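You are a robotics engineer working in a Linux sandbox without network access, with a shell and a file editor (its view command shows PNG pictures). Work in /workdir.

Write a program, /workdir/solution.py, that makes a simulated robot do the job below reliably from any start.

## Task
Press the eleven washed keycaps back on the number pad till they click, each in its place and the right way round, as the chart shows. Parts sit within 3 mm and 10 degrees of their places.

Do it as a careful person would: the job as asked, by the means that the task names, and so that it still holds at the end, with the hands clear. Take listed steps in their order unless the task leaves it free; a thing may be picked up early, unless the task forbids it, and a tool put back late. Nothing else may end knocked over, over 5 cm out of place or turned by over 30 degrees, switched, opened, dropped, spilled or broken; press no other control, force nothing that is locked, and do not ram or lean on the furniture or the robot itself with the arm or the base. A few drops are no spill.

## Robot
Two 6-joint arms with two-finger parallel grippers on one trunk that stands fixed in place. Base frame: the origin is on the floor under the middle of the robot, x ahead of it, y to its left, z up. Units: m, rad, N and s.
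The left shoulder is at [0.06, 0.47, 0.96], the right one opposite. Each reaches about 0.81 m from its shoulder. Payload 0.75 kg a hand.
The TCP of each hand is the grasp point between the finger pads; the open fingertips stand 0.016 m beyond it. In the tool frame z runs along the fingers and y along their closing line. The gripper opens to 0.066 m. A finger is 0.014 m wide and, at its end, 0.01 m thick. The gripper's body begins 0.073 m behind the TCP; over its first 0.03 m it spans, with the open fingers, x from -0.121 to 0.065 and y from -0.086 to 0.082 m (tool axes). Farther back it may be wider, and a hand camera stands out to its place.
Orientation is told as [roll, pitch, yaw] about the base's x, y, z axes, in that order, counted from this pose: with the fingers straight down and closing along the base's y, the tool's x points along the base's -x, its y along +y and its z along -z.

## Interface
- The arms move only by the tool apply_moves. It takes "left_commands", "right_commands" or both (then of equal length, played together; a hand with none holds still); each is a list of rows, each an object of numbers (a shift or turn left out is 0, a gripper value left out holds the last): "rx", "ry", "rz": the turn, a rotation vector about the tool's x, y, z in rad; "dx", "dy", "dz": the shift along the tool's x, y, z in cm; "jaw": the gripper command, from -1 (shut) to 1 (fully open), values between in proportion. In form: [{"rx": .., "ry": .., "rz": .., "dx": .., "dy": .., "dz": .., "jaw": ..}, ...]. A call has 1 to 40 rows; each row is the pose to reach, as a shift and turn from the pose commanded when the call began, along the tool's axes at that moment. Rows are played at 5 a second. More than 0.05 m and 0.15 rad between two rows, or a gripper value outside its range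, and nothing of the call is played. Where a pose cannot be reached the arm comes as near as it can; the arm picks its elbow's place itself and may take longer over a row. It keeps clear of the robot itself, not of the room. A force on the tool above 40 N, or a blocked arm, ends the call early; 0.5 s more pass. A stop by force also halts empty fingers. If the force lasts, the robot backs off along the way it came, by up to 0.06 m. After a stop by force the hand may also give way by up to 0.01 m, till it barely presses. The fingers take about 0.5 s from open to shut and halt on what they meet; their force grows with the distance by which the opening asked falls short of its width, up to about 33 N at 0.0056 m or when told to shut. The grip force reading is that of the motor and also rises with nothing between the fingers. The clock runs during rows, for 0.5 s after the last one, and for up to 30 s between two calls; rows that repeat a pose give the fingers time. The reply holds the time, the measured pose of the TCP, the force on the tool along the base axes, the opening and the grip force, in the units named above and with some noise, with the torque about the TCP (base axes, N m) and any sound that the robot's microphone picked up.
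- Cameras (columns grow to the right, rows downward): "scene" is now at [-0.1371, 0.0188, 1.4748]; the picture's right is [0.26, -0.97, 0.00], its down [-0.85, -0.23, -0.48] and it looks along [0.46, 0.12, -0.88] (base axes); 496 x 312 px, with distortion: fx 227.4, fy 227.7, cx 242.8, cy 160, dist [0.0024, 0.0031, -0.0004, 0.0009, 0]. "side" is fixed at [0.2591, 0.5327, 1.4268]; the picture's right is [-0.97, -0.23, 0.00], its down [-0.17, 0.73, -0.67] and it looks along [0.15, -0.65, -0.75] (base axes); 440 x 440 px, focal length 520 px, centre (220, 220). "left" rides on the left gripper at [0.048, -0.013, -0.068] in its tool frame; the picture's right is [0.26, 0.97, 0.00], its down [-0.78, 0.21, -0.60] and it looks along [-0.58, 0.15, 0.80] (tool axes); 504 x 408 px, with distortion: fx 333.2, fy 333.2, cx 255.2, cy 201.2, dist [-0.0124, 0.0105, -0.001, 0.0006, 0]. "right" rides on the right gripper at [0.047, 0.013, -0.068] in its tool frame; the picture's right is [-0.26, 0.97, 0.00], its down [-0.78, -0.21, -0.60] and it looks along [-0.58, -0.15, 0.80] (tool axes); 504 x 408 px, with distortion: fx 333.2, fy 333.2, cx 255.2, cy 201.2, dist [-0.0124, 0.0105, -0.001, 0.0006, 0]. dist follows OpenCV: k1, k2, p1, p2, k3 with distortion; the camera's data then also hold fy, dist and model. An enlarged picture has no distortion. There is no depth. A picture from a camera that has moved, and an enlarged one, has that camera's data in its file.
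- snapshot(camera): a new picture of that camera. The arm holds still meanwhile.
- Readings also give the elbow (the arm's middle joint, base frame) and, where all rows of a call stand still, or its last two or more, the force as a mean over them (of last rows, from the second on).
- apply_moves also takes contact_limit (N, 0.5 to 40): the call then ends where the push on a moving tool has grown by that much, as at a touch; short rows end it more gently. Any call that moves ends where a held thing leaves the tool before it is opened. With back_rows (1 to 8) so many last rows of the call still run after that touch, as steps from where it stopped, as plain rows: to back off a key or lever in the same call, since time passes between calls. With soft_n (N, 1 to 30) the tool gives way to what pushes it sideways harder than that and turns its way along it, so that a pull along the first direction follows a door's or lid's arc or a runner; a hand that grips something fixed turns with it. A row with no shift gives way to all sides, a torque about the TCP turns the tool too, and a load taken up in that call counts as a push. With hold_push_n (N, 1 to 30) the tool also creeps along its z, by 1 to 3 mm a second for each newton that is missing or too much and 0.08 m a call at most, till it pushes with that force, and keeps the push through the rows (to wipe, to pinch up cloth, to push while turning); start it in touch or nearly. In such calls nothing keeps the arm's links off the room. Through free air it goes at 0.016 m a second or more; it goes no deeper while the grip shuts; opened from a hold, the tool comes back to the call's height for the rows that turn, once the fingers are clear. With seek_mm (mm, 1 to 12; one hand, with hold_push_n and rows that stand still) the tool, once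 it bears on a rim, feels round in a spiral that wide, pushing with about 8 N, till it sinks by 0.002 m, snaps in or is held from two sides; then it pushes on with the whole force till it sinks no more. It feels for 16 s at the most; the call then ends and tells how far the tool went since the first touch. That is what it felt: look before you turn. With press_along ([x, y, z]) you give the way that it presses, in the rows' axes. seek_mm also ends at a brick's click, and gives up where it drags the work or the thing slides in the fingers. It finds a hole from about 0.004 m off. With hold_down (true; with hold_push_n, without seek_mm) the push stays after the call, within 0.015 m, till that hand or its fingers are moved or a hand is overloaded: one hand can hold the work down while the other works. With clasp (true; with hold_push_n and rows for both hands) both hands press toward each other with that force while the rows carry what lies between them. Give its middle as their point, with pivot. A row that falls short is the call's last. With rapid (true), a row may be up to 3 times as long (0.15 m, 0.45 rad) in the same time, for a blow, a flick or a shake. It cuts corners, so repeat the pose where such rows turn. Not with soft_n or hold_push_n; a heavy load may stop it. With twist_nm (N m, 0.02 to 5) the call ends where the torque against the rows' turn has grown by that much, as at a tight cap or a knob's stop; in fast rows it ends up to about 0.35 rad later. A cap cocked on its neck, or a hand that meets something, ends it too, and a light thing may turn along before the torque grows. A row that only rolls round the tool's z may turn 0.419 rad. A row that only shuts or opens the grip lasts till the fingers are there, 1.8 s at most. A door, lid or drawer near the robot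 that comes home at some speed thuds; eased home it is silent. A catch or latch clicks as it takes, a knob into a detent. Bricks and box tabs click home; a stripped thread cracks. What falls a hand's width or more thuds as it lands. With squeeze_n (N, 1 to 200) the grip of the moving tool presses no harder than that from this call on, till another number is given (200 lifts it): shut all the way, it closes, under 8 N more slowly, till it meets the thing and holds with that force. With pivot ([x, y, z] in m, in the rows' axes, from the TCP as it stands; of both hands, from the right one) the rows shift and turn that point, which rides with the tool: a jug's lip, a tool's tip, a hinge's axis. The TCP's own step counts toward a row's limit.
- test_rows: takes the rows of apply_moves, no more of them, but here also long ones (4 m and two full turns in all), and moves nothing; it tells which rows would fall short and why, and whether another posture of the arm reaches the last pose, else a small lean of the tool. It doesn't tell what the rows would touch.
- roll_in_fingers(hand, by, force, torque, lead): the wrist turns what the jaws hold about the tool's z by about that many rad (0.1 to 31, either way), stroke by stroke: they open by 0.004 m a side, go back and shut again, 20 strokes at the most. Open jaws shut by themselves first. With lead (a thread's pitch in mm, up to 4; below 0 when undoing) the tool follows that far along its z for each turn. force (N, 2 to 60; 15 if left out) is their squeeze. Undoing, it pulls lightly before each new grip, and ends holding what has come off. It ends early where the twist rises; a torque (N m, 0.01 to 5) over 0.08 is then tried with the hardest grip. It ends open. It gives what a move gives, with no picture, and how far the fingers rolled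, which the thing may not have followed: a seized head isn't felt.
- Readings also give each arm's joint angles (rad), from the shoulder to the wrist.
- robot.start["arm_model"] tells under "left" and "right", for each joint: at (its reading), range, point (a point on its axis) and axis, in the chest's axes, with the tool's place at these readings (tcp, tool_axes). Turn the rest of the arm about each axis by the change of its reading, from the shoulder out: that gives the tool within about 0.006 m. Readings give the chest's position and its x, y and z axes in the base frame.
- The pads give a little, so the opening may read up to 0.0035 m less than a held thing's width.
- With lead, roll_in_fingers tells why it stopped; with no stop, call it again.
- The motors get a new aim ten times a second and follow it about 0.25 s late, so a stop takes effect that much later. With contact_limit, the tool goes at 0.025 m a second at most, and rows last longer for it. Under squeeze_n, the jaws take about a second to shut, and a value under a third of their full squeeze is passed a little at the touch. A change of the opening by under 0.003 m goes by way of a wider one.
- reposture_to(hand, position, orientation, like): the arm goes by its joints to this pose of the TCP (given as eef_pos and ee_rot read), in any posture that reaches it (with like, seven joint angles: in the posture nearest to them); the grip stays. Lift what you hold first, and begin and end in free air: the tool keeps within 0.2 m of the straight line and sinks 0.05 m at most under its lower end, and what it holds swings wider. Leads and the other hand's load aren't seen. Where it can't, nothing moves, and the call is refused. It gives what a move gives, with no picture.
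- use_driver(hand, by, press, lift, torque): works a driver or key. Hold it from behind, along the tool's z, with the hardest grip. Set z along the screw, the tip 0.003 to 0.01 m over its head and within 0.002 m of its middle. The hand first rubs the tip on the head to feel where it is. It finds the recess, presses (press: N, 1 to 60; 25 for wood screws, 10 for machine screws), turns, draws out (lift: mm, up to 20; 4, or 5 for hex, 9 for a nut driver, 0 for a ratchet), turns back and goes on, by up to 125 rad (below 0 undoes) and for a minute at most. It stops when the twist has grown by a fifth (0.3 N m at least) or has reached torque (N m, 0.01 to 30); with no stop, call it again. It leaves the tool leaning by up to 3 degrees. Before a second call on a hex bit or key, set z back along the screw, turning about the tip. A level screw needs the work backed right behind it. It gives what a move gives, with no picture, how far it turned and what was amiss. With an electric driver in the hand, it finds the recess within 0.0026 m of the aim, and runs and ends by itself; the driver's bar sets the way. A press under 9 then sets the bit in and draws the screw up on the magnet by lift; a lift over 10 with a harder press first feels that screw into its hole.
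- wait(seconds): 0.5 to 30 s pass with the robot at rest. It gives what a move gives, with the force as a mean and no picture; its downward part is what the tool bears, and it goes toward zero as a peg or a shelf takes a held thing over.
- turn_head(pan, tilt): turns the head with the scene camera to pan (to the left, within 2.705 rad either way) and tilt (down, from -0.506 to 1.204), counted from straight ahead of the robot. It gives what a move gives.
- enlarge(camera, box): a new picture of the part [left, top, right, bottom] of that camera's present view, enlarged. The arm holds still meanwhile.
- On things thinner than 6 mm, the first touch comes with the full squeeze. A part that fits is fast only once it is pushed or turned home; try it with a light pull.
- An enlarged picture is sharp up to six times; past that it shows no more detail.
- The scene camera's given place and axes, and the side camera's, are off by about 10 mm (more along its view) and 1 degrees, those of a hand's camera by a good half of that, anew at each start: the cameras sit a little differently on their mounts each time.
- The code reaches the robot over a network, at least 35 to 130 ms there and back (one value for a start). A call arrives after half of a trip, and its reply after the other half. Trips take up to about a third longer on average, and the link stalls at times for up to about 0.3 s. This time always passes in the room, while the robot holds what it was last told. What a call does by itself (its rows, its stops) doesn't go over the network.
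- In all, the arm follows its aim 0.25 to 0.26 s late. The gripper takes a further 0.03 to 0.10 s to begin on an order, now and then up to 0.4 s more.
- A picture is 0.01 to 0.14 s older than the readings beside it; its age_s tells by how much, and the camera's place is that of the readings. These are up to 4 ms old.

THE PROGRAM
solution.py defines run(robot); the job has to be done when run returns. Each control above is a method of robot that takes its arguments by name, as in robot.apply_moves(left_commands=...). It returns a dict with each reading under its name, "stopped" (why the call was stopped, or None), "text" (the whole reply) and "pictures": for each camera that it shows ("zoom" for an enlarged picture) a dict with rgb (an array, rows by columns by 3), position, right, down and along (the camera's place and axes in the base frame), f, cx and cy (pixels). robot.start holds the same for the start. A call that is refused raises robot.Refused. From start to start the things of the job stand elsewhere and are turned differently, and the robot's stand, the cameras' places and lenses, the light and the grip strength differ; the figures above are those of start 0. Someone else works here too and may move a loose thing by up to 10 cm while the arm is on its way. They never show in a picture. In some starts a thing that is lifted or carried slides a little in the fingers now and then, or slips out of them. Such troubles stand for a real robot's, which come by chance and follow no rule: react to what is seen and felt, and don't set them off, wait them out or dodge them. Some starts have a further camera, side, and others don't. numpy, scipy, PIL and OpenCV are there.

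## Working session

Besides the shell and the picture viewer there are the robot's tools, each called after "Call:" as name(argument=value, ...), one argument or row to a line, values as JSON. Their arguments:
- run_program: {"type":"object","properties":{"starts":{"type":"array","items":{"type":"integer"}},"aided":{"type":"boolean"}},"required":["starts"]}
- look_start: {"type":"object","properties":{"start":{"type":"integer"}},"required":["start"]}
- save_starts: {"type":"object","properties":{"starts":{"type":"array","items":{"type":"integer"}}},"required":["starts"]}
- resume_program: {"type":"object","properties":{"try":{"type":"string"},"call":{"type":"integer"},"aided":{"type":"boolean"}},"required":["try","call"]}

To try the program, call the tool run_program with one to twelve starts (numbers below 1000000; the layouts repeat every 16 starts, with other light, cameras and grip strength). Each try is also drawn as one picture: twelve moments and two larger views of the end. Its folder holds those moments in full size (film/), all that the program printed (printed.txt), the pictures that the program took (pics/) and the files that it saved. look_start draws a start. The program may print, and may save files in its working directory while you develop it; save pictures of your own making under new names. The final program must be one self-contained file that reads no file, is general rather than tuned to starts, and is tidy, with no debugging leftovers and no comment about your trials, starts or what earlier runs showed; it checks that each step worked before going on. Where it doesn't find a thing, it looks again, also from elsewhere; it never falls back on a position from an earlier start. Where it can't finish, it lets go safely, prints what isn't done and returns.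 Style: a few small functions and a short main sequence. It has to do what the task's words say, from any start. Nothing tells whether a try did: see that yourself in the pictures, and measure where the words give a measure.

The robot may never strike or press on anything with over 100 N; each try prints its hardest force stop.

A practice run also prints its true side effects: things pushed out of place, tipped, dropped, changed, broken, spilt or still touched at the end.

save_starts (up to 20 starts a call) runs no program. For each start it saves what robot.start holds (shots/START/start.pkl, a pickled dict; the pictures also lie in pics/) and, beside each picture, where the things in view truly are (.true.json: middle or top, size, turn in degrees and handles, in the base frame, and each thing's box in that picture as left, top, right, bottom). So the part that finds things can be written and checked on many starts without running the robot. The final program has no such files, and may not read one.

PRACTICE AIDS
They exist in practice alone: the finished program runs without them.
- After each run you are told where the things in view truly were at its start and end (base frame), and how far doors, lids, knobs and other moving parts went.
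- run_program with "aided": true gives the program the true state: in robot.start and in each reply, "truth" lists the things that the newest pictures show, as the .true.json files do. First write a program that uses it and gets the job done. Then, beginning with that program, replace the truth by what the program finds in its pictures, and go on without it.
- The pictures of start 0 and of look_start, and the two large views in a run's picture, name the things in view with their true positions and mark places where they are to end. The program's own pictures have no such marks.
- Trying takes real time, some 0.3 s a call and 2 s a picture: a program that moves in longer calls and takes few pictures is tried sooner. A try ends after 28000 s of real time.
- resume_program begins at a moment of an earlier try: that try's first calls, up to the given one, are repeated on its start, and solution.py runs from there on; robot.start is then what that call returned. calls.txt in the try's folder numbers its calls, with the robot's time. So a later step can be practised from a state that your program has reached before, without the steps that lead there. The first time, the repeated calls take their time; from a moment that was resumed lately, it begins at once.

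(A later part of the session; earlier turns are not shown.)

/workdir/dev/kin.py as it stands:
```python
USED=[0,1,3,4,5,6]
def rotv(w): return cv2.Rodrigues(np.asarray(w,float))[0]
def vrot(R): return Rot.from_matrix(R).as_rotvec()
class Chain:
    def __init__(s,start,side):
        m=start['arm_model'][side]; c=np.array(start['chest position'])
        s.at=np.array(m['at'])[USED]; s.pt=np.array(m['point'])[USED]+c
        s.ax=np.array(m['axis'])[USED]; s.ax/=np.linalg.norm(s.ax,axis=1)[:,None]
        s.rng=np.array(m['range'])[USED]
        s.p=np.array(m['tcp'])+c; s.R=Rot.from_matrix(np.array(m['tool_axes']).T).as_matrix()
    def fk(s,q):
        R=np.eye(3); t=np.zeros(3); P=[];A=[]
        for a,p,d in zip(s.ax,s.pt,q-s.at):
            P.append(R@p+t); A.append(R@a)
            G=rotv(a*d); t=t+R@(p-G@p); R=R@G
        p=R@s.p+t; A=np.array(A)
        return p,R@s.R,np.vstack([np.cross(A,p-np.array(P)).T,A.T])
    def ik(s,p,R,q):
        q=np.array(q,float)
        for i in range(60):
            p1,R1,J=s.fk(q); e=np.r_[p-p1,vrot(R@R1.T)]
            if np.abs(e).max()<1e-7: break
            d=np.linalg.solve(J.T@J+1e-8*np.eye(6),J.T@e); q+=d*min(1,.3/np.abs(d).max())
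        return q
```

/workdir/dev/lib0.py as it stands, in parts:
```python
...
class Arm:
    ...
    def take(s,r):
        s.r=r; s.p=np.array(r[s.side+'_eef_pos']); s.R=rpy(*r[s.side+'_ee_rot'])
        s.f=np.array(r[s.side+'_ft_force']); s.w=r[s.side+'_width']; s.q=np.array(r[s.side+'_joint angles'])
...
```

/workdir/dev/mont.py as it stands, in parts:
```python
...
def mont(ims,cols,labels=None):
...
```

```bash
cd /workdir; cat dev/padcal.py dev/hecal.py dev/capcal.py dev/mont.py
```

```text
import pickle,sys,glob,numpy as np,cv2
sys.path.insert(0,'dev')
exec(open('dev/lib0.py').read()); exec(open('dev/kin.py').read())
from mont import mont
from scipy.optimize import least_squares
ST=np.array([(-1,1),(0,1),(1,1),(-1,0),(0,0),(1,0),(-1,-1),(0,-1),(1,-1),(-.5,-2),(1,-2)])*19.05
def und(c):
    if 'dist' not in c: return c['rgb']
    K=np.array([[c['f'],0,c['cx']],[0,c.get('fy',c['f']),c['cy']],[0,0,1]]); m=cv2.initUndistortRectifyMap(K,np.array(c['dist']),None,K,c['rgb'].shape[1::-1],cv2.CV_32FC1)
    return cv2.remap(c['rgb'],*m,cv2.INTER_CUBIC)
def pr(c,X): return np.stack([c['cx']+c['f']*X[...,0]/X[...,2],c['cy']+c['f']*X[...,1]/X[...,2]],-1)
def reds(rgb):
    f=cv2.GaussianBlur(rgb.astype(np.float32),(0,0),.7); r=(f[...,0]-(f[...,1]+f[...,2])/2)/(f.sum(2)+40)
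    n,lab,st,ce=cv2.connectedComponentsWithStats((r>.1).astype(np.uint8))
    return np.array([ce[i] for i in range(1,n) if st[i,4]>15]).reshape(-1,2)
def solve(c,th):
    rgb=und(c); B=reds(rgb); Rc=np.array([c['right'],c['down'],c['along']]); R=Rc@rotv([0,0,np.radians(th['yaw'])])
    t=Rc@(np.array(th['centre'])*[1,1,0]+[0,0,.761]-c['position'])*1e3+R@[-9.5,-3,0]; P=np.c_[ST,np.zeros(11)]
    if len(B)<6: return
    uv=pr(c,P@R.T+t); best=None
    for b in B:
        for u in uv:
          if np.linalg.norm(b-u)>70: continue
          for s in (.93,1,1.07):
            d=np.linalg.norm((b+(uv-u)*s)[:,None]-B[None],axis=2); sc=np.exp(-(d.min(1)/6)**2).sum()
            if best is None or sc>best[0]: best=(sc,d)
    if best is None: return
    d=best[1]; x=np.zeros(6)
    for tol in (12,6,3):
        ok=d.min(1)<tol
        if ok.sum()<6: return
        Q=B[d.argmin(1)[ok]]
        s=least_squares(lambda x:(pr(c,P[ok]@(R@rotv(x[:3])).T+t+x[3:]*100)-Q).ravel(),x,loss='cauchy',f_scale=tol/4); x=s.x
        d=np.linalg.norm(pr(c,P@(R@rotv(x[:3])).T+t+x[3:]*100)[:,None]-B[None],axis=2)
    return dict(c=c,rgb=rgb,R=R@rotv(x[:3]),t=t+x[3:]*100,n=ok.sum(),rms=np.std(s.fun),P=P[ok],Q=Q)
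def rect(v,z,x0=-35,x1=55,y0=-55,y1=55,s=4):
    X,Y=np.meshgrid(np.arange(x0,x1,1/s),np.arange(y1,y0,-1/s)); uv=pr(v['c'],np.dstack([X,Y,X*0+z])@v['R'].T+v['t']).astype(np.float32)
    return cv2.remap(v['rgb'],uv[...,0],uv[...,1],cv2.INTER_CUBIC)
if __name__=='__main__':
  V=[]
  for run in ['008_start9','008_start4','002_start0']:
    state=None
    for kind,tag,cam,r in pickle.load(open(f'runs/{run}/log.pkl','rb')):
        if kind=='state': state=r
        if kind not in('zoom','snap') or cam=='side' or tag in('three',): continue
        th=[t for t in r['truth'] if t['name'].startswith('number')]
        if not th: continue
        v=solve(r['pictures']['zoom' if kind=='zoom' else cam],th[0])
        if v: v.update(run=run,cam=cam,tag=tag,state=state,r=r,th=th[0]); V.append(v); print(run,cam,tag,v['n'],round(v['rms'],2),end=' | ')
  pickle.dump(V,open('out/padcal.pkl','wb'))
  G=[v for v in V if v['n']>=10 and v['rms']<.5]; print(len(G))
  ims=[]
  for z in (4,6,8,10,12):
    S=np.array([rect(v,z) for v in G]); ims.append(np.median(S,0).astype(np.uint8)[...,::-1])
  for z in (-10,-8,-6,-2,2):
    S=np.array([rect(v,z,-45,65,-65,65,3.3) for v in G]); ims.append(np.median(S,0).astype(np.uint8)[...,::-1])
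  cv2.imwrite('out/m.png',mont(ims,5,[4,6,8,10,12,-10,-8,-6,-2,2]))
import pickle,sys,glob,numpy as np,cv2
sys.path.insert(0,'dev')
exec(open('dev/lib0.py').read()); exec(open('dev/kin.py').read())
from scipy.optimize import least_squares
V=pickle.load(open('out/padcal.pkl','rb'))
def H(R,t): T=np.eye(4);T[:3,:3]=R;T[:3,3]=t;return T
def X(x): return H(rotv(x[:3]),x[3:])
for run,s in (('008_start9',9),('008_start4',4)):
  st=pickle.load(open(f'shots/{s}/start.pkl','rb'))
  for side in ('right','left'):
    C=Chain(st,side); G=[v for v in V if v['run']==run and v['cam']==side and v['tag']=='pad' and v['n']>=9]
    camH=lambda c:H(Rot.from_matrix(np.array([c['right'],c['down'],c['along']]).T).as_matrix(),c['position'])
    M=np.linalg.inv(H(C.R,C.p))@camH(st['pictures'][side])
    for v in G:
        T=camH(v['c'])@np.linalg.inv(M); v['q']=C.ik(T[:3,3],T[:3,:3],np.array(v['state'][side+'_joint angles'])[USED]); v['obs']=H(v['R'],v['t']/1e3)
        p,R,J=C.fk(v['q']); v['tau']=J.T@np.r_[v['state'][side+'_ft_force'],v['state'][side+'_torque']]
    th=G[0]['th']; Rp=rotv([0,0,np.radians(th['yaw'])]); P0=H(Rp,np.array(th['centre'])*[1,1,0]+[0,0,.76]+Rp@[-.009525,-.003,0])
    def res(x,mode):
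        out=[]; P=P0@X(np.r_[0,0,x[0],x[1],x[2],0])
        for v in G:
            dq=x[9:15]*(mode>0)
            if mode>1: dq=dq+x[15:21]*np.tanh(v['tau']/np.array([.1,1,.5,.05,.1,.03]))
            if mode>2: dq=dq+x[21:27]*np.sin(v['q']-G[8]['q'])
            p,R,_=C.fk(v['q']+dq); E=H(R,p)@M@X(x[3:9]*(mode>-1))@v['obs']
            out.append(np.r_[(E[:3,3]-P[:3,3])*1e3,np.degrees(vrot(E[:3,:3]@P[:3,:3].T))])
        return np.array(out)
    print(run,side,len(G),'M',M[:3,3],vrot(M[:3,:3])); r=res(np.zeros(27),0); print(' raw mean',r.mean(0).round(2),'sd',r.std(0).round(2))
    for mode in (0,1,2,3):
        s_=least_squares(lambda x:np.r_[(res(x,mode)*[1,1,1,2,2,2]).ravel(),x*np.r_[100,500,500,[30]*3,[60]*3,[10]*18]],np.zeros(27))
        print('  mode',mode,'sd',res(s_.x,mode).std(0).round(2),'mount',np.degrees(s_.x[3:6]).round(1),(s_.x[6:9]*1e3).round(1),'dq',np.degrees(s_.x[9:15]).round(1),np.degrees(s_.x[15:21]).round(2) if mode>1 else '',np.degrees(s_.x[21:]).round(1) if mode>2 else '')
    if s==4:
        s_=least_squares(lambda x:np.r_[(res(x,1)*[1,1,1,2,2,2]).ravel(),x*np.r_[100,500,500,[30]*3,[60]*3,[10]*18]],np.zeros(27)); r=res(s_.x,1)
        for i,v in enumerate(G): print(r[i].round(1),'dq',((v['q']-G[i-1]['q'])*1e3).round(0),'tau',v['tau'].round(2),'q',v['q'].round(2),v['c']['age_s'])
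        for per in (1,):
          def res2(x):
            out=[]; P=P0@X(np.r_[0,0,x[0],x[1],x[2],0])
            for i,v in enumerate(G):
                dq=x[9:15]+x[15:21]*np.sign(v['q']-G[i-1]['q'])
                p,R,_=C.fk(v['q']+dq); E=H(R,p)@M@X(x[3:9])@v['obs']
                if i: out.append(np.r_[(E[:3,3]-P[:3,3])*1e3,np.degrees(vrot(E[:3,:3]@P[:3,:3].T))])
            return np.array(out)
          s_=least_squares(lambda x:np.r_[(res2(x)*[1,1,1,2,2,2]).ravel(),x*np.r_[100,500,500,[30]*3,[60]*3,[10]*18]],np.zeros(27)); print('BACKLASH',res2(s_.x).std(0).round(2),np.degrees(s_.x[9:21]).round(2))
import pickle,sys,glob,numpy as np,cv2
sys.path.insert(0,'dev')
exec(open('dev/lib0.py').read()); exec(open('dev/kin.py').read())
from mont import mont
from scipy.optimize import least_squares
def pr(c,X): return np.stack([c['cx']+c['f']*X[...,0]/X[...,2],c['cy']+c['f']*X[...,1]/X[...,2]],-1)
def model(sh,wide,eye,flags=None):
    b,t,h,z0,r,ty=sh; P=[];T=[];K=[];F=[]
    ex=9.525 if wide else 0
    D=np.array([[1,0,0],[0,1,0],[-1,0,0],[0,-1,0.]]); Z=np.array([0,0,1.])
    half=lambda k,top:((t if k%2==0 else ty) if top else b)+(ex if k%2==0 else 0)
    N=[(D[k]*(h-z0)+Z*(b-t))/np.hypot(h-z0,b-t) for k in range(4)]
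    vis=[N[k]@(eye-D[k]*half(k,0)-Z*z0) for k in range(4)]
    if flags is None: flags=[v>0 for v in vis]
    s=np.linspace(-1,1,14)[:,None]
    for k in range(4):
        l=(k+1)%4
        for top in (1,0):
            if not top and not flags[k]: continue
            P.append(D[k]*half(k,top)+Z*(h if top else z0)+s*D[l]*(half(l,top)-1.6)); T.append(np.tile(D[l],(14,1))); K+=[(2 if flags[k] else 1) if top else 0]*14
        if flags[k]!=flags[l]:
            n=abs(vis[l])*D[k]+abs(vis[k])*D[l]; n/=np.linalg.norm(n)
            A=D[k]*(half(k,0)-r)+D[l]*(half(l,0)-r)+Z*z0+r*n; B=D[k]*(half(k,1)-r)+D[l]*(half(l,1)-r)+Z*h+r*n
            P.append((A+B)/2+s*.4*(B-A)); T.append(np.tile((B-A)/np.linalg.norm(B-A),(14,1))); K+=[3]*14
    return np.vstack(P),np.vstack(T),np.array(K),flags
def find(c,img,R,t,P,T,reach,K):
    uv=pr(c,P@R.T+t); d=pr(c,(P+.01*T)@R.T+t)-uv; d/=np.linalg.norm(d,axis=1)[:,None]; n=np.c_[d[:,1],-d[:,0]]
    o=np.arange(-reach,reach+.1,.5); G=(uv[:,None]+n[:,None]*o[None,:,None]).astype(np.float32)
    S=cv2.remap(img,G[...,0],G[...,1],cv2.INTER_LINEAR,borderMode=cv2.BORDER_REPLICATE)
    sg=np.sign(((uv-pr(c,R@[0,0,7.]+t))*n).sum(1))[:,None]; L=-sg*np.gradient(S.mean(2),axis=1); Q=-sg*np.gradient(S[...,0]/(S[...,2]+5),axis=1)*80
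    g=np.maximum(np.where(np.isin(K,(1,2))[:,None],L*(3 if reach<15 else 1),Q),1e-3); i=np.argmax((g*np.exp(-(o/reach)**2))[:,1:-1],1)+1; k=np.arange(len(i))
    a,b,cc=g[k,i-1],g[k,i],g[k,i+1]; off=o[i]+.5*np.clip(.5*(a-cc)/np.minimum(a-2*b+cc,-1e-6),-1,1)
    inside=(uv>3).all(1)&(uv<[500,404]).all(1)
    return uv+n*off[:,None],n,inside*np.minimum(b/2,1)
V=[]
for run in ['007_start0','008_start9']:
    for kind,tag,cam,r in pickle.load(open(f'runs/{run}/log.pkl','rb')):
        if kind!='zoom' or tag.startswith('pad') or (run[:3]=='007' and tag=='three'): continue
        c=r['pictures']['zoom']; th=[t for t in r['truth'] if t['name'].startswith(tag)][0]
        Rc=np.array([c['right'],c['down'],c['along']]); R=Rc@rotv([0,0,np.radians(th['yaw'])])
        rgb=c['rgb'].astype(np.float32); ra=cv2.GaussianBlur(rgb[...,0]/(rgb[...,2]+5),(0,0),2); m=(ra>np.median(ra[:,:30])+.17).astype(np.uint8); m=cv2.morphologyEx(m,cv2.MORPH_OPEN,np.ones((7,7)))
        ys,xs=np.nonzero(m); dist=np.linalg.norm(np.array(th['centre'])-c['position'])*1e3
        ray=np.array([(xs.mean()-c['cx'])/c['f'],(ys.mean()-c['cy'])/c['f'],1]); t=ray/np.linalg.norm(ray)*dist-R@[0,0,5.5]
        V.append(dict(c=c,img=cv2.GaussianBlur(rgb,(0,0),1.),R=R,t=t,tag=tag,wide=tag=='zero',dist=dist))
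sh=np.array([9,7.04,11.5,0,1.2,7.04])
def obs(v,reach):
    P,T,K,fl=model(sh,v['wide'],-v['R'].T@v['t']); v['fl']=fl; v['K']=K; v['o']=find(v['c'],v['img'],v['R'],v['t'],P,T,reach,K)
def res(v,x,sh):
    R=v['R']@rotv(x[:3]); t=v['t']+x[3:]*10
    P=model(sh,v['wide'],-v['R'].T@v['t'],v['fl'])[0]; q,n,w=v['o']
    return ((pr(v['c'],P@R.T+t)-q)*n).sum(1)*w*np.where(v['K']==2,1,1)
for v in V:
    for reach in (40,30,20,14,10,7,5):
        obs(v,reach); x=least_squares(lambda x:np.r_[res(v,x,sh),x[:3]*reach*3],np.zeros(6),loss='cauchy',f_scale=reach/5).x
        v['R']=v['R']@rotv(x[:3]); v['t']=v['t']+x[3:]*10
ims=[]
for v in V:
    obs(v,5); r=res(v,np.zeros(6),sh)
    im=v['c']['rgb'][...,::-1].copy(); P=model(sh,v['wide'],-v['R'].T@v['t'])[0]
    for u in pr(v['c'],P@v['R'].T+v['t']): cv2.circle(im,tuple(np.round(u).astype(int)),1,(0,0,255),-1)
    ims.append(im); c=v['c']; up=np.array([c['right'],c['down'],c['along']]).T@v['R'][:,2]
    print(v['tag'],round(v['dist'],1),np.linalg.norm(v['t']+v['R'][:,2]*5.75).round(1),np.degrees(up[:2]).round(1),[np.median(r[v['K']==k]).round(2) for k in range(4) if (v['K']==k).any()])
cv2.imwrite('out/m.png',cv2.resize(mont(ims,5),None,fx=.8,fy=.8,interpolation=cv2.INTER_AREA)); pickle.dump((sh,V),open('out/capcal.pkl','wb'))

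tiles=[];LEG={}
for v in V:
    g=(np.arange(256)-127.5)/16; X,Y=np.meshgrid(g,-g); uv=pr(v['c'],np.dstack([X,Y,X*0+11.5])@v['R'].T+v['t']).astype(np.float32)
    im=cv2.remap(v['c']['rgb'][...,1],uv[...,0],uv[...,1],cv2.INTER_CUBIC); tiles.append(im); LEG.setdefault(v['tag'],[]).append(im)
pickle.dump(LEG,open('out/leg.pkl','wb')); cv2.imwrite('out/m2.png',mont(tiles,6))
import sys,cv2,numpy as np
def mont(ims,cols,labels=None):
    H=max(i.shape[0] for i in ims); W=max(i.shape[1] for i in ims)
    rows=(len(ims)+cols-1)//cols
    out=np.zeros((H*rows,W*cols,3),np.uint8)
    for k,i in enumerate(ims):
        if i.ndim==2: i=cv2.cvtColor(i,cv2.COLOR_GRAY2BGR)
        y,x=k//cols*H,k%cols*W
        out[y:y+i.shape[0],x:x+i.shape[1]]=i
        if labels: cv2.putText(out,str(labels[k]),(x+3,y+14),0,.45,(0,255,255),1)
    return out
if __name__=='__main__':
    cv2.imwrite(sys.argv[1],mont([cv2.imread(f) for f in sys.argv[3:]],int(sys.argv[2]),[f.split('/')[-1] for f in sys.argv[3:]]))
```

View /workdir/start0/pics/000_scene.png

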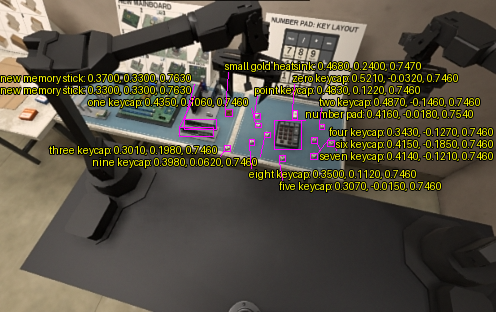

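```bash
cd /workdir; python3 - <<'E'
import json,numpy as np
for s in range(16):
    T={}
    import glob
    for f in glob.glob(f'shots/{s}/**/*.true.json',recursive=True):
        j=json.load(open(f))
        j=j if isinstance(j,list) else j.get('things',j)
        for t in j: T[t['name']]=t
    p=T['number pad']; 
    print(s,'pad',np.round(p['centre'][:2],3),round(p['yaw']),'chart',np.round(T['key layout chart']['centre'][:2],2) if 'key layout chart' in T else None, round(T['key layout chart']['yaw']) if 'key layout chart' in T else None)
    print('    ',' '.join('%s(%.0f,%.0f,%d)'%(n[:3],t['centre'][0]*1e3,t['centre'][1]*1e3,t['yaw']) for n,t in T.items() if 'keycap' in n))
print(json.dumps(T['number pad']),json.dumps(T['nine keycap']))
print([ (n,t['centre'],t['size']) for n,t in T.items() if 'keycap' not in n])
E
ls shots/0 shots/0/pics
```

```text
0 pad [ 0.416 -0.018] -87 chart None None
     nin(398,62,-115) eig(350,112,112) sev(414,-121,-104) six(415,-185,147) fiv(307,-15,-46) fou(343,-127,-34) thr(301,198,132) two(487,-146,-79) one(435,106,-97) poi(483,122,156) zer(521,-32,-176)
1 pad [ 0.511 -0.091] -100 chart None None
     nin(474,-8,-157) eig(597,37,-78) sev(522,-190,-113) six(562,-315,10) fiv(458,-188,43) fou(425,-254,-57) thr(504,87,-74) two(476,-314,-10) one(486,42,147) poi(543,21,-146) zer(579,-199,-123)
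2 pad [ 0.381 -0.097] -81 chart None None
     nin(428,30,64) eig(306,74,-175) sev(372,-202,171) six(512,-286,-160) fiv(262,-54,64) fou(311,-249,-166) thr(261,59,-129) two(401,-284,-83) one(322,13,-134) poi(425,88,-27) zer(464,-269,-51)
3 pad [0.349 0.018] -100 chart [0.62 0.12] -98
     nin(465,41,-143) eig(274,189,-155) sev(352,-67,-92) six(445,-11,88) fiv(293,145,90) fou(281,-143,53) thr(364,183,105) two(246,-19,6) one(351,132,83) poi(441,123,-76) zer(453,-118,175)
4 pad [0.383 0.025] -91 chart None None
     nin(472,89,-156) eig(432,148,-102) sev(271,31,143) six(324,-97,-176) fiv(272,137,142) fou(280,-11,94) thr(259,227,-116) two(402,-101,146) one(315,133,-77) poi(389,202,-137) zer(451,-92,109)
5 pad [ 0.446 -0.036] -66 chart None None
     nin(473,76,170) eig(467,196,-163) sev(502,-179,74) six(399,-129,4) fiv(365,92,-168) fou(412,-190,-174) thr(357,174,22) two(368,-196,118) one(489,134,51) poi(531,167,128) zer(545,-150,91)
6 pad [0.479 0.083] -94 chart None None
     nin(463,194,138) eig(470,285,-85) sev(427,0,-96) six(360,-51,-90) fiv(416,215,-177) fou(385,122,-10) thr(466,358,-100) two(405,-111,120) one(517,207,-90) poi(428,288,-83) zer(550,-17,90)
7 pad [ 0.374 -0.084] -94 chart None None
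     nin(400,77,-97) eig(325,68,-68) sev(481,-91,-126) six(315,-248,119) fiv(259,-13,-2) fou(261,-62,-121) thr(301,158,177) two(260,-170,-74) one(468,-20,-58) poi(450,88,165) zer(470,-162,-106)
8 pad [ 0.348 -0.07 ] -94 chart [ 0.65 -0.04] -89
     nin(494,-5,107) eig(371,203,24) sev(370,-169,-100) six(275,-195,-54) fiv(452,-5,82) fou(323,-177,-55) thr(294,157,131) two(283,-256,-14) one(383,65,147) poi(426,114,-109) zer(496,-113,124)
9 pad [0.368 0.03 ] -90 chart None None
     nin(306,118,-149) eig(490,197,-55) sev(264,11,56) six(319,-103,-154) fiv(248,79,17) fou(321,-62,-103) thr(363,175,174) two(266,-55,112) one(464,20,-24) poi(502,145,-73) zer(524,-103,-149)
10 pad [ 0.537 -0.025] -74 chart None None
     nin(644,74,94) eig(421,43,-79) sev(510,-150,153) six(500,-197,-57) fiv(441,-45,-177) fou(427,-96,17) thr(534,174,-80) two(422,-163,-44) one(518,101,-132) poi(486,162,138) zer(622,-135,150)
11 pad [ 0.5   -0.156] -2 chart None None
     nin(499,-36,-124) eig(514,49,-136) sev(370,-225,-46) six(476,-301,20) fiv(313,-14,158) fou(421,-161,78) thr(367,105,71) two(327,-161,-97) one(379,-94,-56) poi(558,85,-62) zer(551,-273,-169)
12 pad [ 0.499 -0.011] -100 chart None None
     nin(596,126,-4) eig(514,148,63) sev(405,-76,101) six(454,-189,-60) fiv(402,-21,29) fou(373,-124,-27) thr(426,208,-78) two(505,-182,56) one(483,78,-155) poi(473,220,108) zer(531,-126,164)
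13 pad [0.418 0.08 ] -90 chart None None
     nin(484,241,-112) eig(315,281,17) sev(379,-63,-169) six(417,-119,148) fiv(414,256,25) fou(305,96,-164) thr(456,187,1) two(336,-54,104) one(318,22,51) poi(554,267,26) zer(539,107,55)
14 pad [0.42  0.104] -87 chart None None
     nin(528,227,-129) eig(487,185,-119) sev(471,22,-74) six(302,26,-145) fiv(372,215,-134) fou(379,-28,-134) thr(409,308,-79) two(475,-23,115) one(319,139,-87) poi(475,257,-81) zer(522,-21,-65)
15 pad [0.366 0.076] -91 chart None None
     nin(392,156,-51) eig(457,167,-166) sev(504,21,111) six(406,-99,10) fiv(277,101,16) fou(364,-67,148) thr(251,198,76) two(291,-8,-81) one(333,185,104) poi(319,235,-162) zer(364,-16,-172)
{"name": "number pad", "centre": [0.366, 0.076, 0.754], "size": [0.092, 0.12, 0.029], "yaw": -91.0, "tilt": 0, "foot_top_z": [0.74, 0.769]} {"name": "nine keycap", "centre": [0.392, 0.156, 0.746], "size": [0.018, 0.018, 0.012], "yaw": -51.0, "tilt": 0, "foot_top_z": [0.74, 0.751]}
[('number pad', [0.366, 0.076, 0.754], [0.092, 0.12, 0.029]), ('blue network card', [0.471, 0.406, 0.786], [0.018, 0.081, 0.075]), ('small gold heatsink', [0.418, 0.34, 0.747], [0.028, 0.028, 0.014]), ('new clock cell', [0.383, 0.414, 0.758], [0.02, 0.003, 0.02]), ('red graphics card', [0.44, 0.473, 0.786], [0.018, 0.147, 0.075])]
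shots/0:
pics
start.pkl

shots/0/pics:
000_left.json
000_left.png
000_left.true.json
000_right.json
000_right.png
000_right.true.json
000_scene.json
000_scene.png
000_scene.true.json
000_side.json
000_side.png
000_side.true.json
```

```bash
cd /workdir; python3 dev/mont.py out/m.png 3 pics/*right*.png 2>/dev/null; ls pics | head -30; python3 dev/mont.py out/m.png 3 start0/pics/000_left.png start0/pics/000_right.png start0/pics/000_side.png
```

```text
(no output)
```

View /workdir/out/m.png

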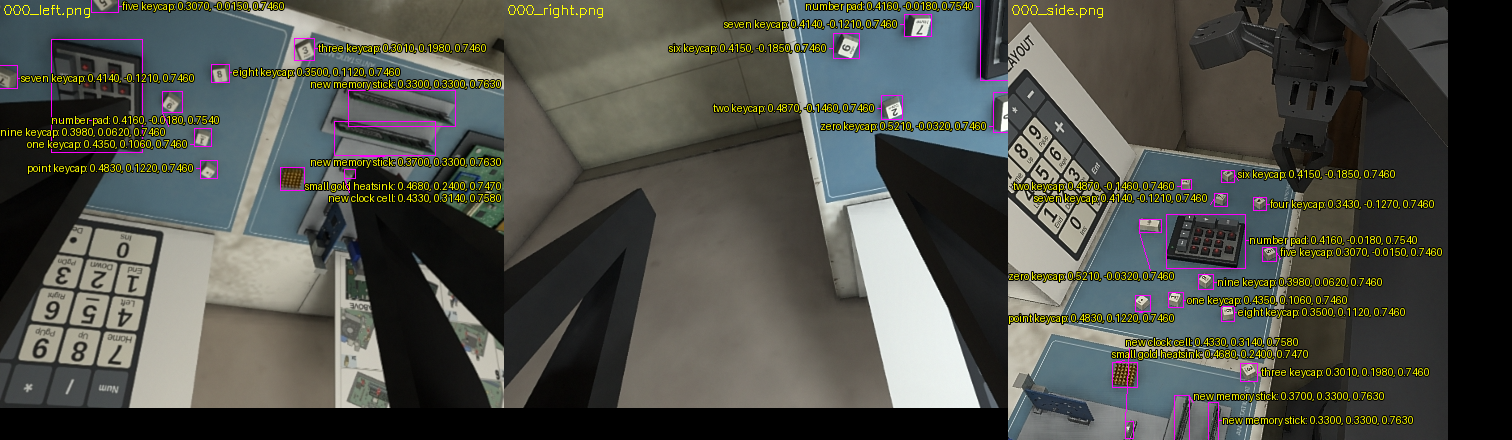

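```bash
cd /workdir; python3 - <<'E'
import pickle,sys,cv2,numpy as np
sys.path.insert(0,'dev'); from mont import mont
L=pickle.load(open('runs/009_start9/log.pkl','rb'))
ims=[r['pictures']['zoom']['rgb'][...,::-1] for k,t,c,r in L if k=='zoom' and t=='finger']
oth=[r['pictures']['zoom']['rgb'][...,::-1] for k,t,c,r in L if k=='zoom' and t=='other']
g=lambda i:(255*(i/255.)**.6).astype(np.uint8)
cv2.imwrite('out/m.png',mont([g(i) for i in [ims[0],ims[1],ims[2],ims[3],ims[5],ims[7]]+oth],4))
for k,t,c,r in L:
    if k=='zoom': z=r['pictures']['zoom']; print(t,c,z['f'],z['cx'],z['cy'],z['rgb'].shape)
E
```

```text
finger right 521.4 244.6 221.3 (408, 504, 3)
finger right 521.4 244.6 221.3 (408, 504, 3)
finger right 521.4 244.6 221.3 (408, 504, 3)
finger right 521.4 244.6 221.3 (408, 504, 3)
finger right 521.4 244.6 221.3 (408, 504, 3)
finger left 521.4 244.6 221.3 (408, 504, 3)
finger left 521.4 244.6 221.3 (408, 504, 3)
finger left 521.4 244.6 221.3 (408, 504, 3)
finger left 521.4 244.6 221.3 (408, 504, 3)
finger left 521.4 244.6 221.3 (408, 504, 3)
other left 1347.7 500.6 -209.4 (408, 504, 3)
other left 1347.7 492.7 -201.4 (408, 504, 3)
```

View /workdir/out/m.png

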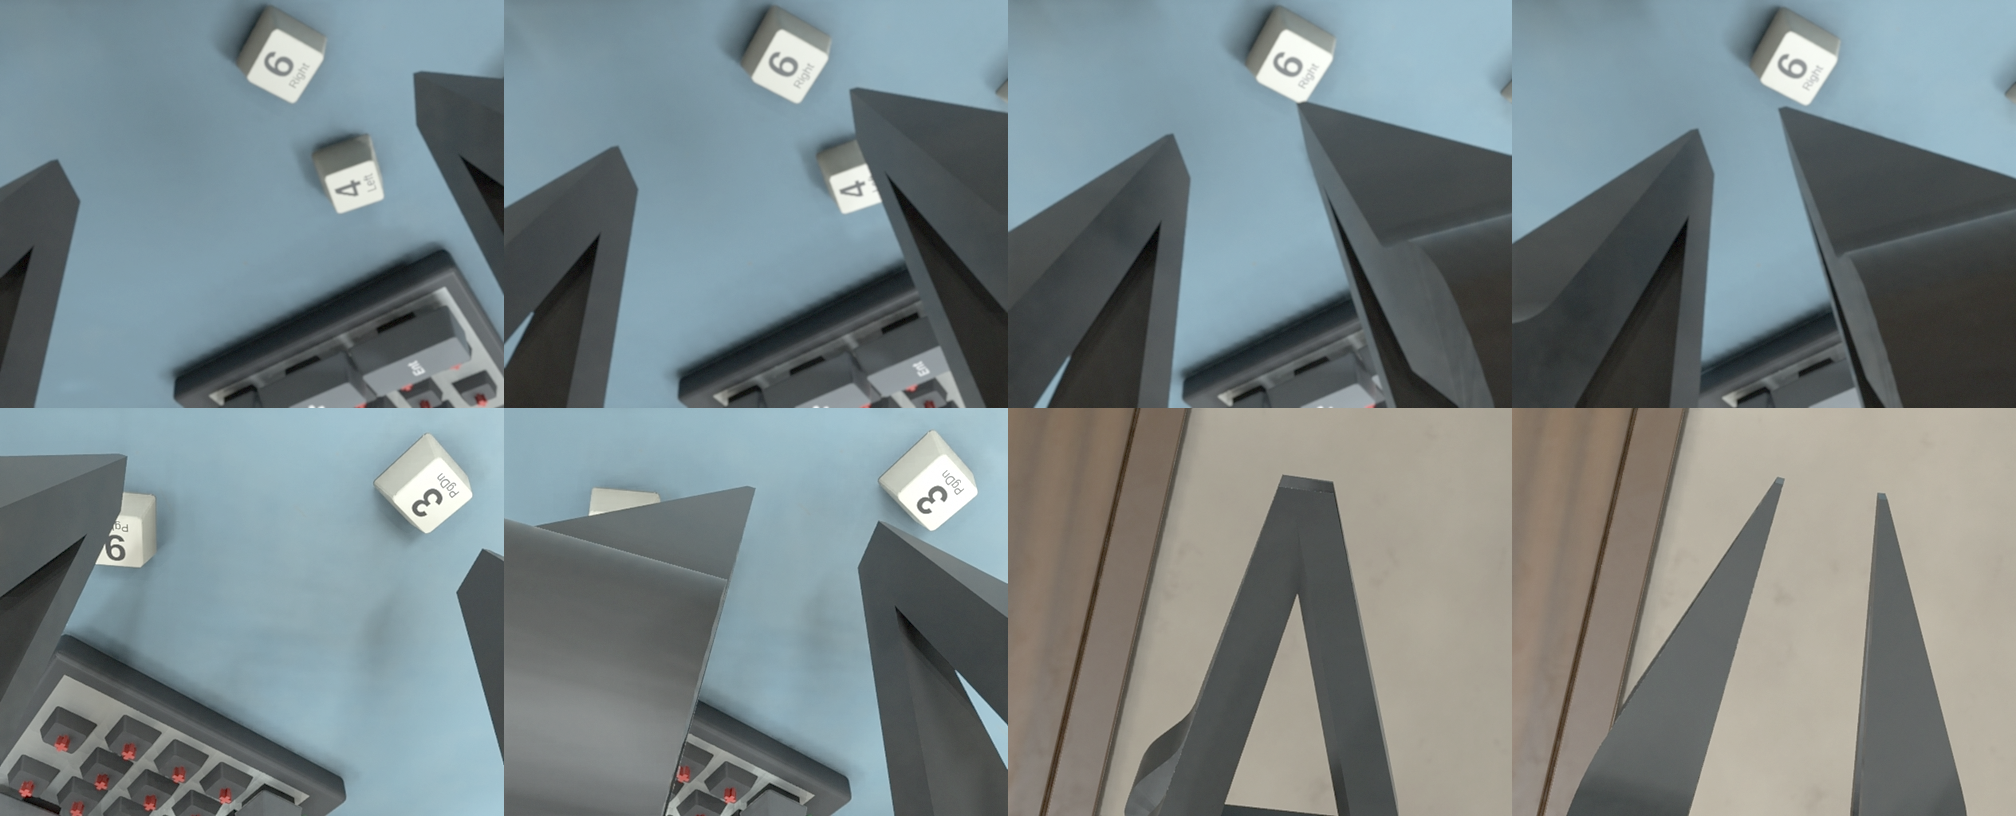

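```bash
cd /workdir; python3 - <<'E'
import pickle,sys,cv2,numpy as np
sys.path.insert(0,'dev'); from mont import mont
L=pickle.load(open('runs/009_start9/log.pkl','rb'))
ims=[r['pictures']['zoom']['rgb'][...,::-1] for k,t,c,r in L if k=='zoom' and t=='finger']
g=lambda i:(255*(i/255.)**.6).astype(np.uint8)
cv2.imwrite('out/m.png',mont([g(i) for i in [ims[6],ims[8],ims[9],ims[4]]],4))
st=[pickle.load(open(f'shots/{s}/start.pkl','rb')) for s in range(16)]
cv2.imwrite('out/m2.png',cv2.resize(mont([g(s['pictures'][h]['rgb'][90:330,:,::-1]) for s in st for h in ('left','right')],4),None,fx=.75,fy=.75,interpolation=cv2.INTER_AREA))
for k,t,c,r in L:
    if k=='state': print(c,r[c+'_width'])
E
```

```text
right 0.0659
right 0.0427
right 0.0229
right 0.0149
right 0.0
left 0.066
left 0.0431
left 0.0227
left 0.0148
left 0.0
```

View /workdir/out/m.png

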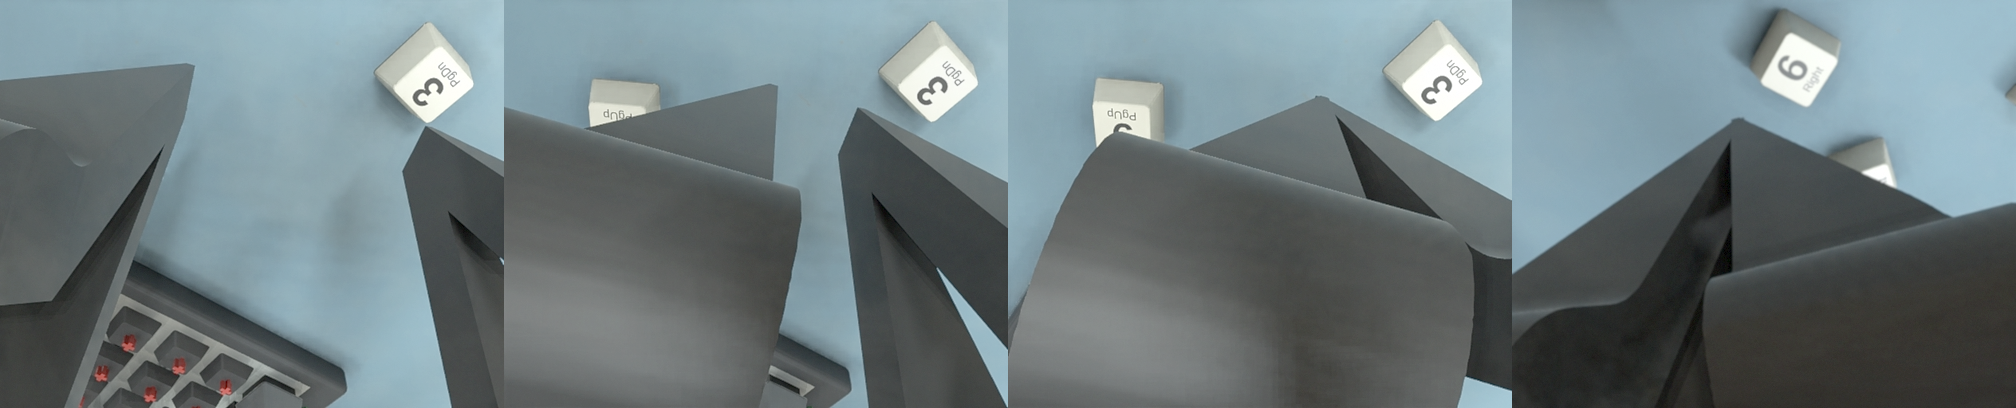

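```bash
cd /workdir; cat > dev/fingcal.py <<'E'
import pickle,sys,numpy as np,cv2
sys.path.insert(0,'dev')
exec(open('dev/lib0.py').read()); exec(open('dev/kin.py').read())
from mont import mont
from scipy.optimize import least_squares
st=pickle.load(open('shots/9/start.pkl','rb'))
def H(R,t): T=np.eye(4);T[:3,:3]=R;T[:3,3]=t;return T
def X(x): return H(rotv(x[:3]),x[3:])
camH=lambda c:H(Rot.from_matrix(np.array([c['right'],c['down'],c['along']]).T).as_matrix(),np.array(c['position'])*1e3)
def pr(c,T,P):
    Q=P@T[:3,:3].T+T[:3,3]; return np.stack([c['cx']+c['f']*Q[...,0]/Q[...,2],c['cy']+c['f']*Q[...,1]/Q[...,2]],-1)
LEN=24
def wedge(sh,w,s):
    a,t,sx,si,so,g,a2,sx2=sh
    return np.array([[sg*(aa+l*ss),s*(w/2+g+u),16-l] for l in (0,LEN) for sg in (1,-1) for u,aa,ss in ((l*si,a,sx),(t+l*so,a2,sx2))])
def outline(c,T,V):
    uv=pr(c,T,V); h=cv2.convexHull(uv.astype(np.float32),returnPoints=False).ravel()
    return [(i,j) for i,j in zip(h,np.roll(h,-1)) if min(i,j)<4]
def samples(c,T,V,E):
    uv=pr(c,T,V); P=[];N=[]
    for i,j in E:
        n=max(2,int(np.linalg.norm(V[i]-V[j]).round(-1)/1.5)); s=np.linspace(.1,.9,n)[:,None]; d=uv[j]-uv[i]; d/=np.linalg.norm(d)
        P.append(uv[i]+s*(uv[j]-uv[i])); N.append(np.tile([d[1],-d[0]],(n,1)))
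    return np.vstack(P),np.vstack(N)
D=[]
for k,t,cam,r in pickle.load(open('runs/009_start9/log.pkl','rb')):
    if k=='state': w=r[cam+'_width']*1e3
    if t=='finger' and w>10:
        c=r['pictures']['zoom']; D.append(dict(c=c,w=w,h=['right','left'].index(cam),img=cv2.GaussianBlur(c['rgb'].astype(np.float32).mean(2),(0,0),.7)))
M=[]
for side in ('right','left'):
    C=Chain(st,side); M.append(np.linalg.inv(camH(st['pictures'][side]))@H(C.R,C.p*1e3)); print(side,np.linalg.inv(M[-1]).round(4))
    q=np.array(st[side+'_joint angles'])[USED]; print(C.fk(q)[0]-st[side+'_eef_pos'], st['arm_model'][side])
sh=np.array([6,1.5,.3,.15,.5,0,6,.3]); x=np.zeros((2,6))
get=lambda im,G:cv2.remap(im,G[...,0].astype(np.float32),G[...,1].astype(np.float32),cv2.INTER_LINEAR,borderMode=cv2.BORDER_REPLICATE)
for h in (0,1):
    best=None
    for d in np.mgrid[-10:11:1.5,-10:11:1.5,-10:11:1.5].reshape(3,-1).T:
        T=M[h]@X(np.r_[0,0,0,d]); sc=0
        for v in D[4*h:4*h+2]:
            for s in (1,-1):
                V=wedge(sh,v['w'],s); P,N=samples(v['c'],T,V,outline(v['c'],T,V)); S=get(v['img'],np.stack([P+6*N,P-6*N])); sc+=np.clip(S[0]-S[1],-40,40).mean()
        if best is None or sc>best[0]: best=(sc,d)
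    print(best); x[h,3:]=best[1]
for reach in (14,10,8,6,4,3,3):
    O=[]
    for v in D:
        for s in (1,-1):
            T=M[v['h']]@X(x[v['h']]); V=wedge(sh,v['w'],s); E=outline(v['c'],T,V); P,N=samples(v['c'],T,V,E)
            o=np.arange(-reach,reach+.1,.25); g=np.gradient(get(v['img'],P[:,None]+N[:,None]*o[:,None]),axis=1)*4; m=g.max(1,keepdims=True); W=np.maximum(g-m*.6,0)+1e-9
            O.append((v,s,E,P+N*((W*o).sum(1)/W.sum(1))[:,None],np.clip((m[:,0]-8)/10,0,1)))
    def res(y):
        out=[]
        for v,s,E,Q,w in O:
            P,N=samples(v['c'],M[v['h']]@X(y[8+6*v['h']:14+6*v['h']]),wedge(y[:8],v['w'],s),E); out.append(((P-Q)*N).sum(1)*w if len(P)==len(Q) else Q[:,0]*0)
        return np.r_[np.concatenate(out),y[8:11]*100,y[14:17]*100,(y[:8]-sh)*.3]
    s_=least_squares(res,np.r_[sh,x.ravel()],loss='cauchy',f_scale=reach/6); sh=s_.x[:8]; x=s_.x[8:].reshape(2,6)
    print(reach,np.median(np.abs(s_.fun)).round(3),sh.round(3),np.degrees(x[:,:3]).round(2).ravel(),x[:,3:].round(2).ravel())
ims=[]
for v in D:
    im=v['c']['rgb'][...,::-1].copy()
    for s in (1,-1):
        T=M[v['h']]@X(x[v['h']]); V=wedge(sh,v['w'],s); P,N=samples(v['c'],T,V,outline(v['c'],T,V))
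        for u in P: cv2.circle(im,tuple(np.round(u).astype(int)),1,(0,0,255),-1)
    ims.append(im[:300])
cv2.imwrite('out/m.png',mont(ims,4))
E
time python3 dev/fingcal.py
```

```text
right [[ -0.2563  -0.7751  -0.5775  47.3149]
 [  0.9666  -0.2055  -0.1531  12.2251]
 [  0.      -0.5974   0.8019 -67.6685]
 [  0.       0.       0.       1.    ]]
[ 0.0001 -0.0004 -0.0005] {'at': [1.05907, 0.32254, 0.0, 1.07826, 0.00227, 1.76261, 1.05139], 'range': [[-3.05433, 3.05433], [-1.81514, 1.22173], [0.0, 0.0], [0.03491, 3.10669], [-3.05433, 3.05433], [-1.8326, 2.19911], [-3.05433, 3.05433]], 'point': [[0.06, -0.47, -0.0481], [0.06, -0.47, 0.0], [0.06, -0.47, 0.0], [0.1342, -0.3378, 0.2656], [0.2308, -0.166, 0.2995], [0.279, -0.08, 0.3164], [0.2777, -0.0819, 0.2117]], 'axis': [[0.0, 0.0, 1.0], [-0.8719, 0.4897, 0.0], [0.0, 0.0, 0.0], [-0.8719, 0.4897, 0.0], [0.4826, 0.8593, 0.1691], [-0.8721, 0.4894, 0.0022], [-0.0126, -0.018, -0.9998]], 'slides': [False, False, False, False, False, False, False], 'tcp': [0.2766, -0.0836, 0.1167], 'tool_axes': [[-0.9999, -0.0072, 0.012], [-0.0074, 0.9998, -0.0179], [-0.0118, -0.018, -0.9998]]}
left [[  0.2556  -0.7753  -0.5776  46.2701]
 [  0.9668   0.2054   0.1522 -12.0436]
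 [  0.0007  -0.5973   0.802  -67.9763]
 [  0.       0.       0.       1.    ]]
[ 0.0003 -0.0003  0.    ] {'at': [1.05226, 0.25936, 0.0, 1.21894, 0.00192, 1.68599, 1.0472], 'range': [[-3.05433, 3.05433], [-1.81514, 1.22173], [0.0, 0.0], [0.03491, 3.10669], [-3.05433, 3.05433], [-1.8326, 2.19911], [-3.05433, 3.05433]], 'point': [[0.06, 0.47, -0.048], [0.06, 0.47, 0.0], [0.06, 0.47, 0.0], [0.1267, 0.3532, 0.2747], [0.2253, 0.1802, 0.2932], [0.2747, 0.0937, 0.3024], [0.2733, 0.0957, 0.1977]], 'axis': [[0.0, 0.0, -1.0], [0.8686, 0.4956, 0.0], [0.0, 0.0, 0.0], [0.8686, 0.4956, 0.0], [-0.4935, 0.8648, -0.0924], [0.8686, 0.4954, -0.002], [0.0129, -0.0186, 0.9997]], 'slides': [False, False, False, False, False, False, False], 'tcp': [0.2722, 0.0974, 0.1027], 'tool_axes': [[-0.9999, 0.0045, 0.0122], [0.0047, 0.9998, 0.0186], [-0.0121, 0.0186, -0.9998]]}
(np.float32(132.30702), array([ 2. , -2.5,  2. ]))
(np.float32(129.0548), array([6.5, 9.5, 2. ]))
14 0.0 [5.488 3.166 0.347 0.061 0.257 0.263 4.795 0.137] [ 0. -0. -0.  0.  0. -0.] [ 8.99  1.7  -0.88 13.32  6.8   9.58]
10 0.0 [7.5   3.453 0.359 0.098 0.632 3.017 5.76  0.503] [-0.  0.  0. -0.  0.  0.] [-1.15 -6.49  3.02  7.52 13.66 18.93]Traceback (most recent call last):
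  File "/workdir/dev/fingcal.py", line 49, in <module>
    T=M[v['h']]@X(x[v['h']]); V=wedge(sh,v['w'],s); E=outline(v['c'],T,V); P,N=samples(v['c'],T,V,E)
                                                                               ~~~~~~~^^^^^^^^^^^^^^
  File "/workdir/dev/fingcal.py", line 24, in samples
    return np.vstack(P),np.vstack(N)
           ~~~~~~~~~^^^
    return _nx.concatenate(arrs, 0, dtype=dtype, casting=casting)
           ~~~~~~~~~~~~~~~^^^^^^^^^^^^^^^^^^^^^^^^^^^^^^^^^^^^^^^
ValueError: need at least one array to concatenate

real	0m21.194s
user	0m27.126s
sys	0m0.192s
```

View /workdir/out/m.png

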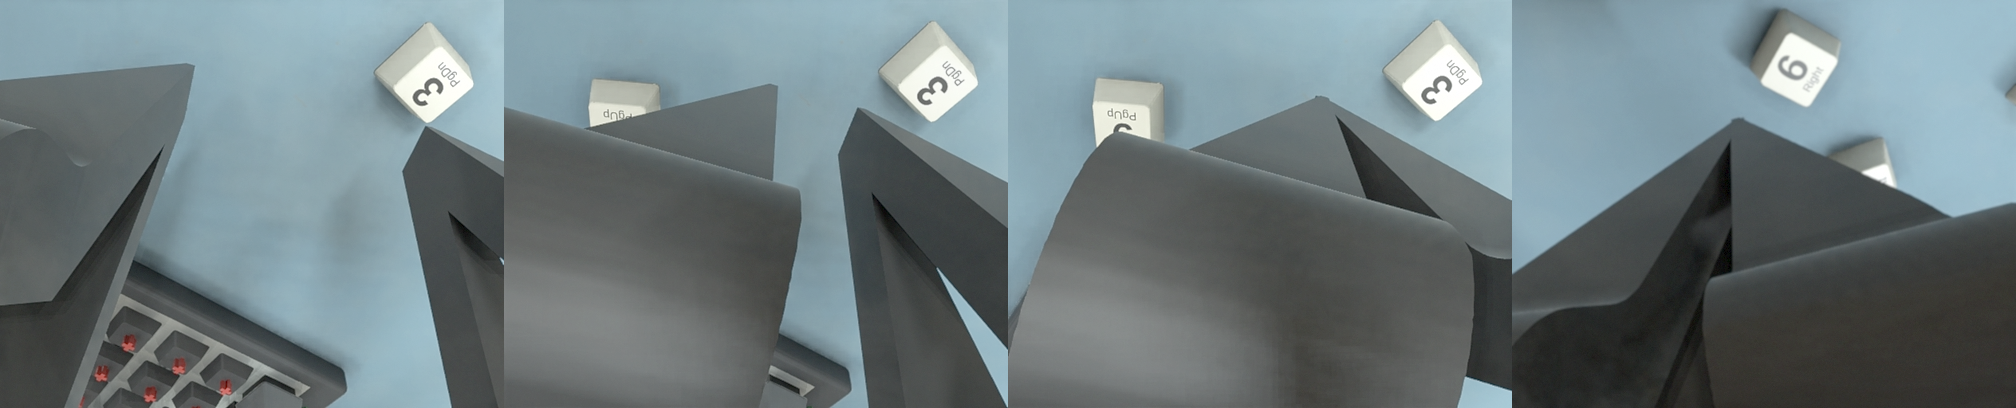

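```bash
cd /workdir; sed -i 's|n=max(2,int(np.linalg.norm(V\[i\]-V\[j\]).round(-1)/1.5))|n=14 if max(i,j)>3 else 2 if i//2==j//2 else 7|' dev/fingcal.py; time python3 dev/fingcal.py | tail -9
```

```text
(np.float32(132.70201), array([ 2. , -2.5,  2. ]))
(np.float32(131.02727), array([6.5, 9.5, 2. ]))
14 0.336 [5.247 2.515 0.295 0.101 0.382 0.109 4.769 0.269] [ 0.04  2.24  0.3  -1.19  2.2  -0.4 ] [ 2.87 -1.75  2.48  7.44  9.04  3.69]
10 0.271 [5.16  2.193 0.291 0.1   0.406 0.073 4.833 0.269] [-0.05  2.67  0.23 -1.11  2.67 -0.35] [ 2.83 -1.75  2.41  7.38  9.07  3.74]
8 0.245 [5.118 1.987 0.281 0.099 0.423 0.069 4.936 0.272] [-0.07  3.18  0.22 -1.    3.18 -0.27] [ 2.7  -1.75  2.41  7.27  9.08  3.67]
6 0.211 [5.111 1.867 0.263 0.095 0.435 0.077 4.997 0.28 ] [-0.07  3.87  0.21 -0.91  3.87 -0.22] [ 2.52 -1.75  2.42  7.08  9.13  3.75]
4 0.224 [5.105 1.795 0.271 0.094 0.431 0.076 5.011 0.27 ] [-0.08  3.26  0.18 -1.18  3.37 -0.34] [ 2.68 -1.75  2.41  7.17  9.08  3.87]
3 0.207 [5.108 1.784 0.239 0.089 0.447 0.088 5.019 0.294] [-0.13  4.82  0.17 -0.76  4.82 -0.14] [ 2.31 -1.76  2.43  6.87  9.16  3.76]
3 0.202 [5.112 1.798 0.269 0.094 0.429 0.075 5.011 0.272] [-0.05  3.31  0.2  -1.24  3.43 -0.36] [ 2.66 -1.74  2.42  7.13  9.09  3.95]
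real	0m23.454s
user	0m29.565s
sys	0m0.148s
```

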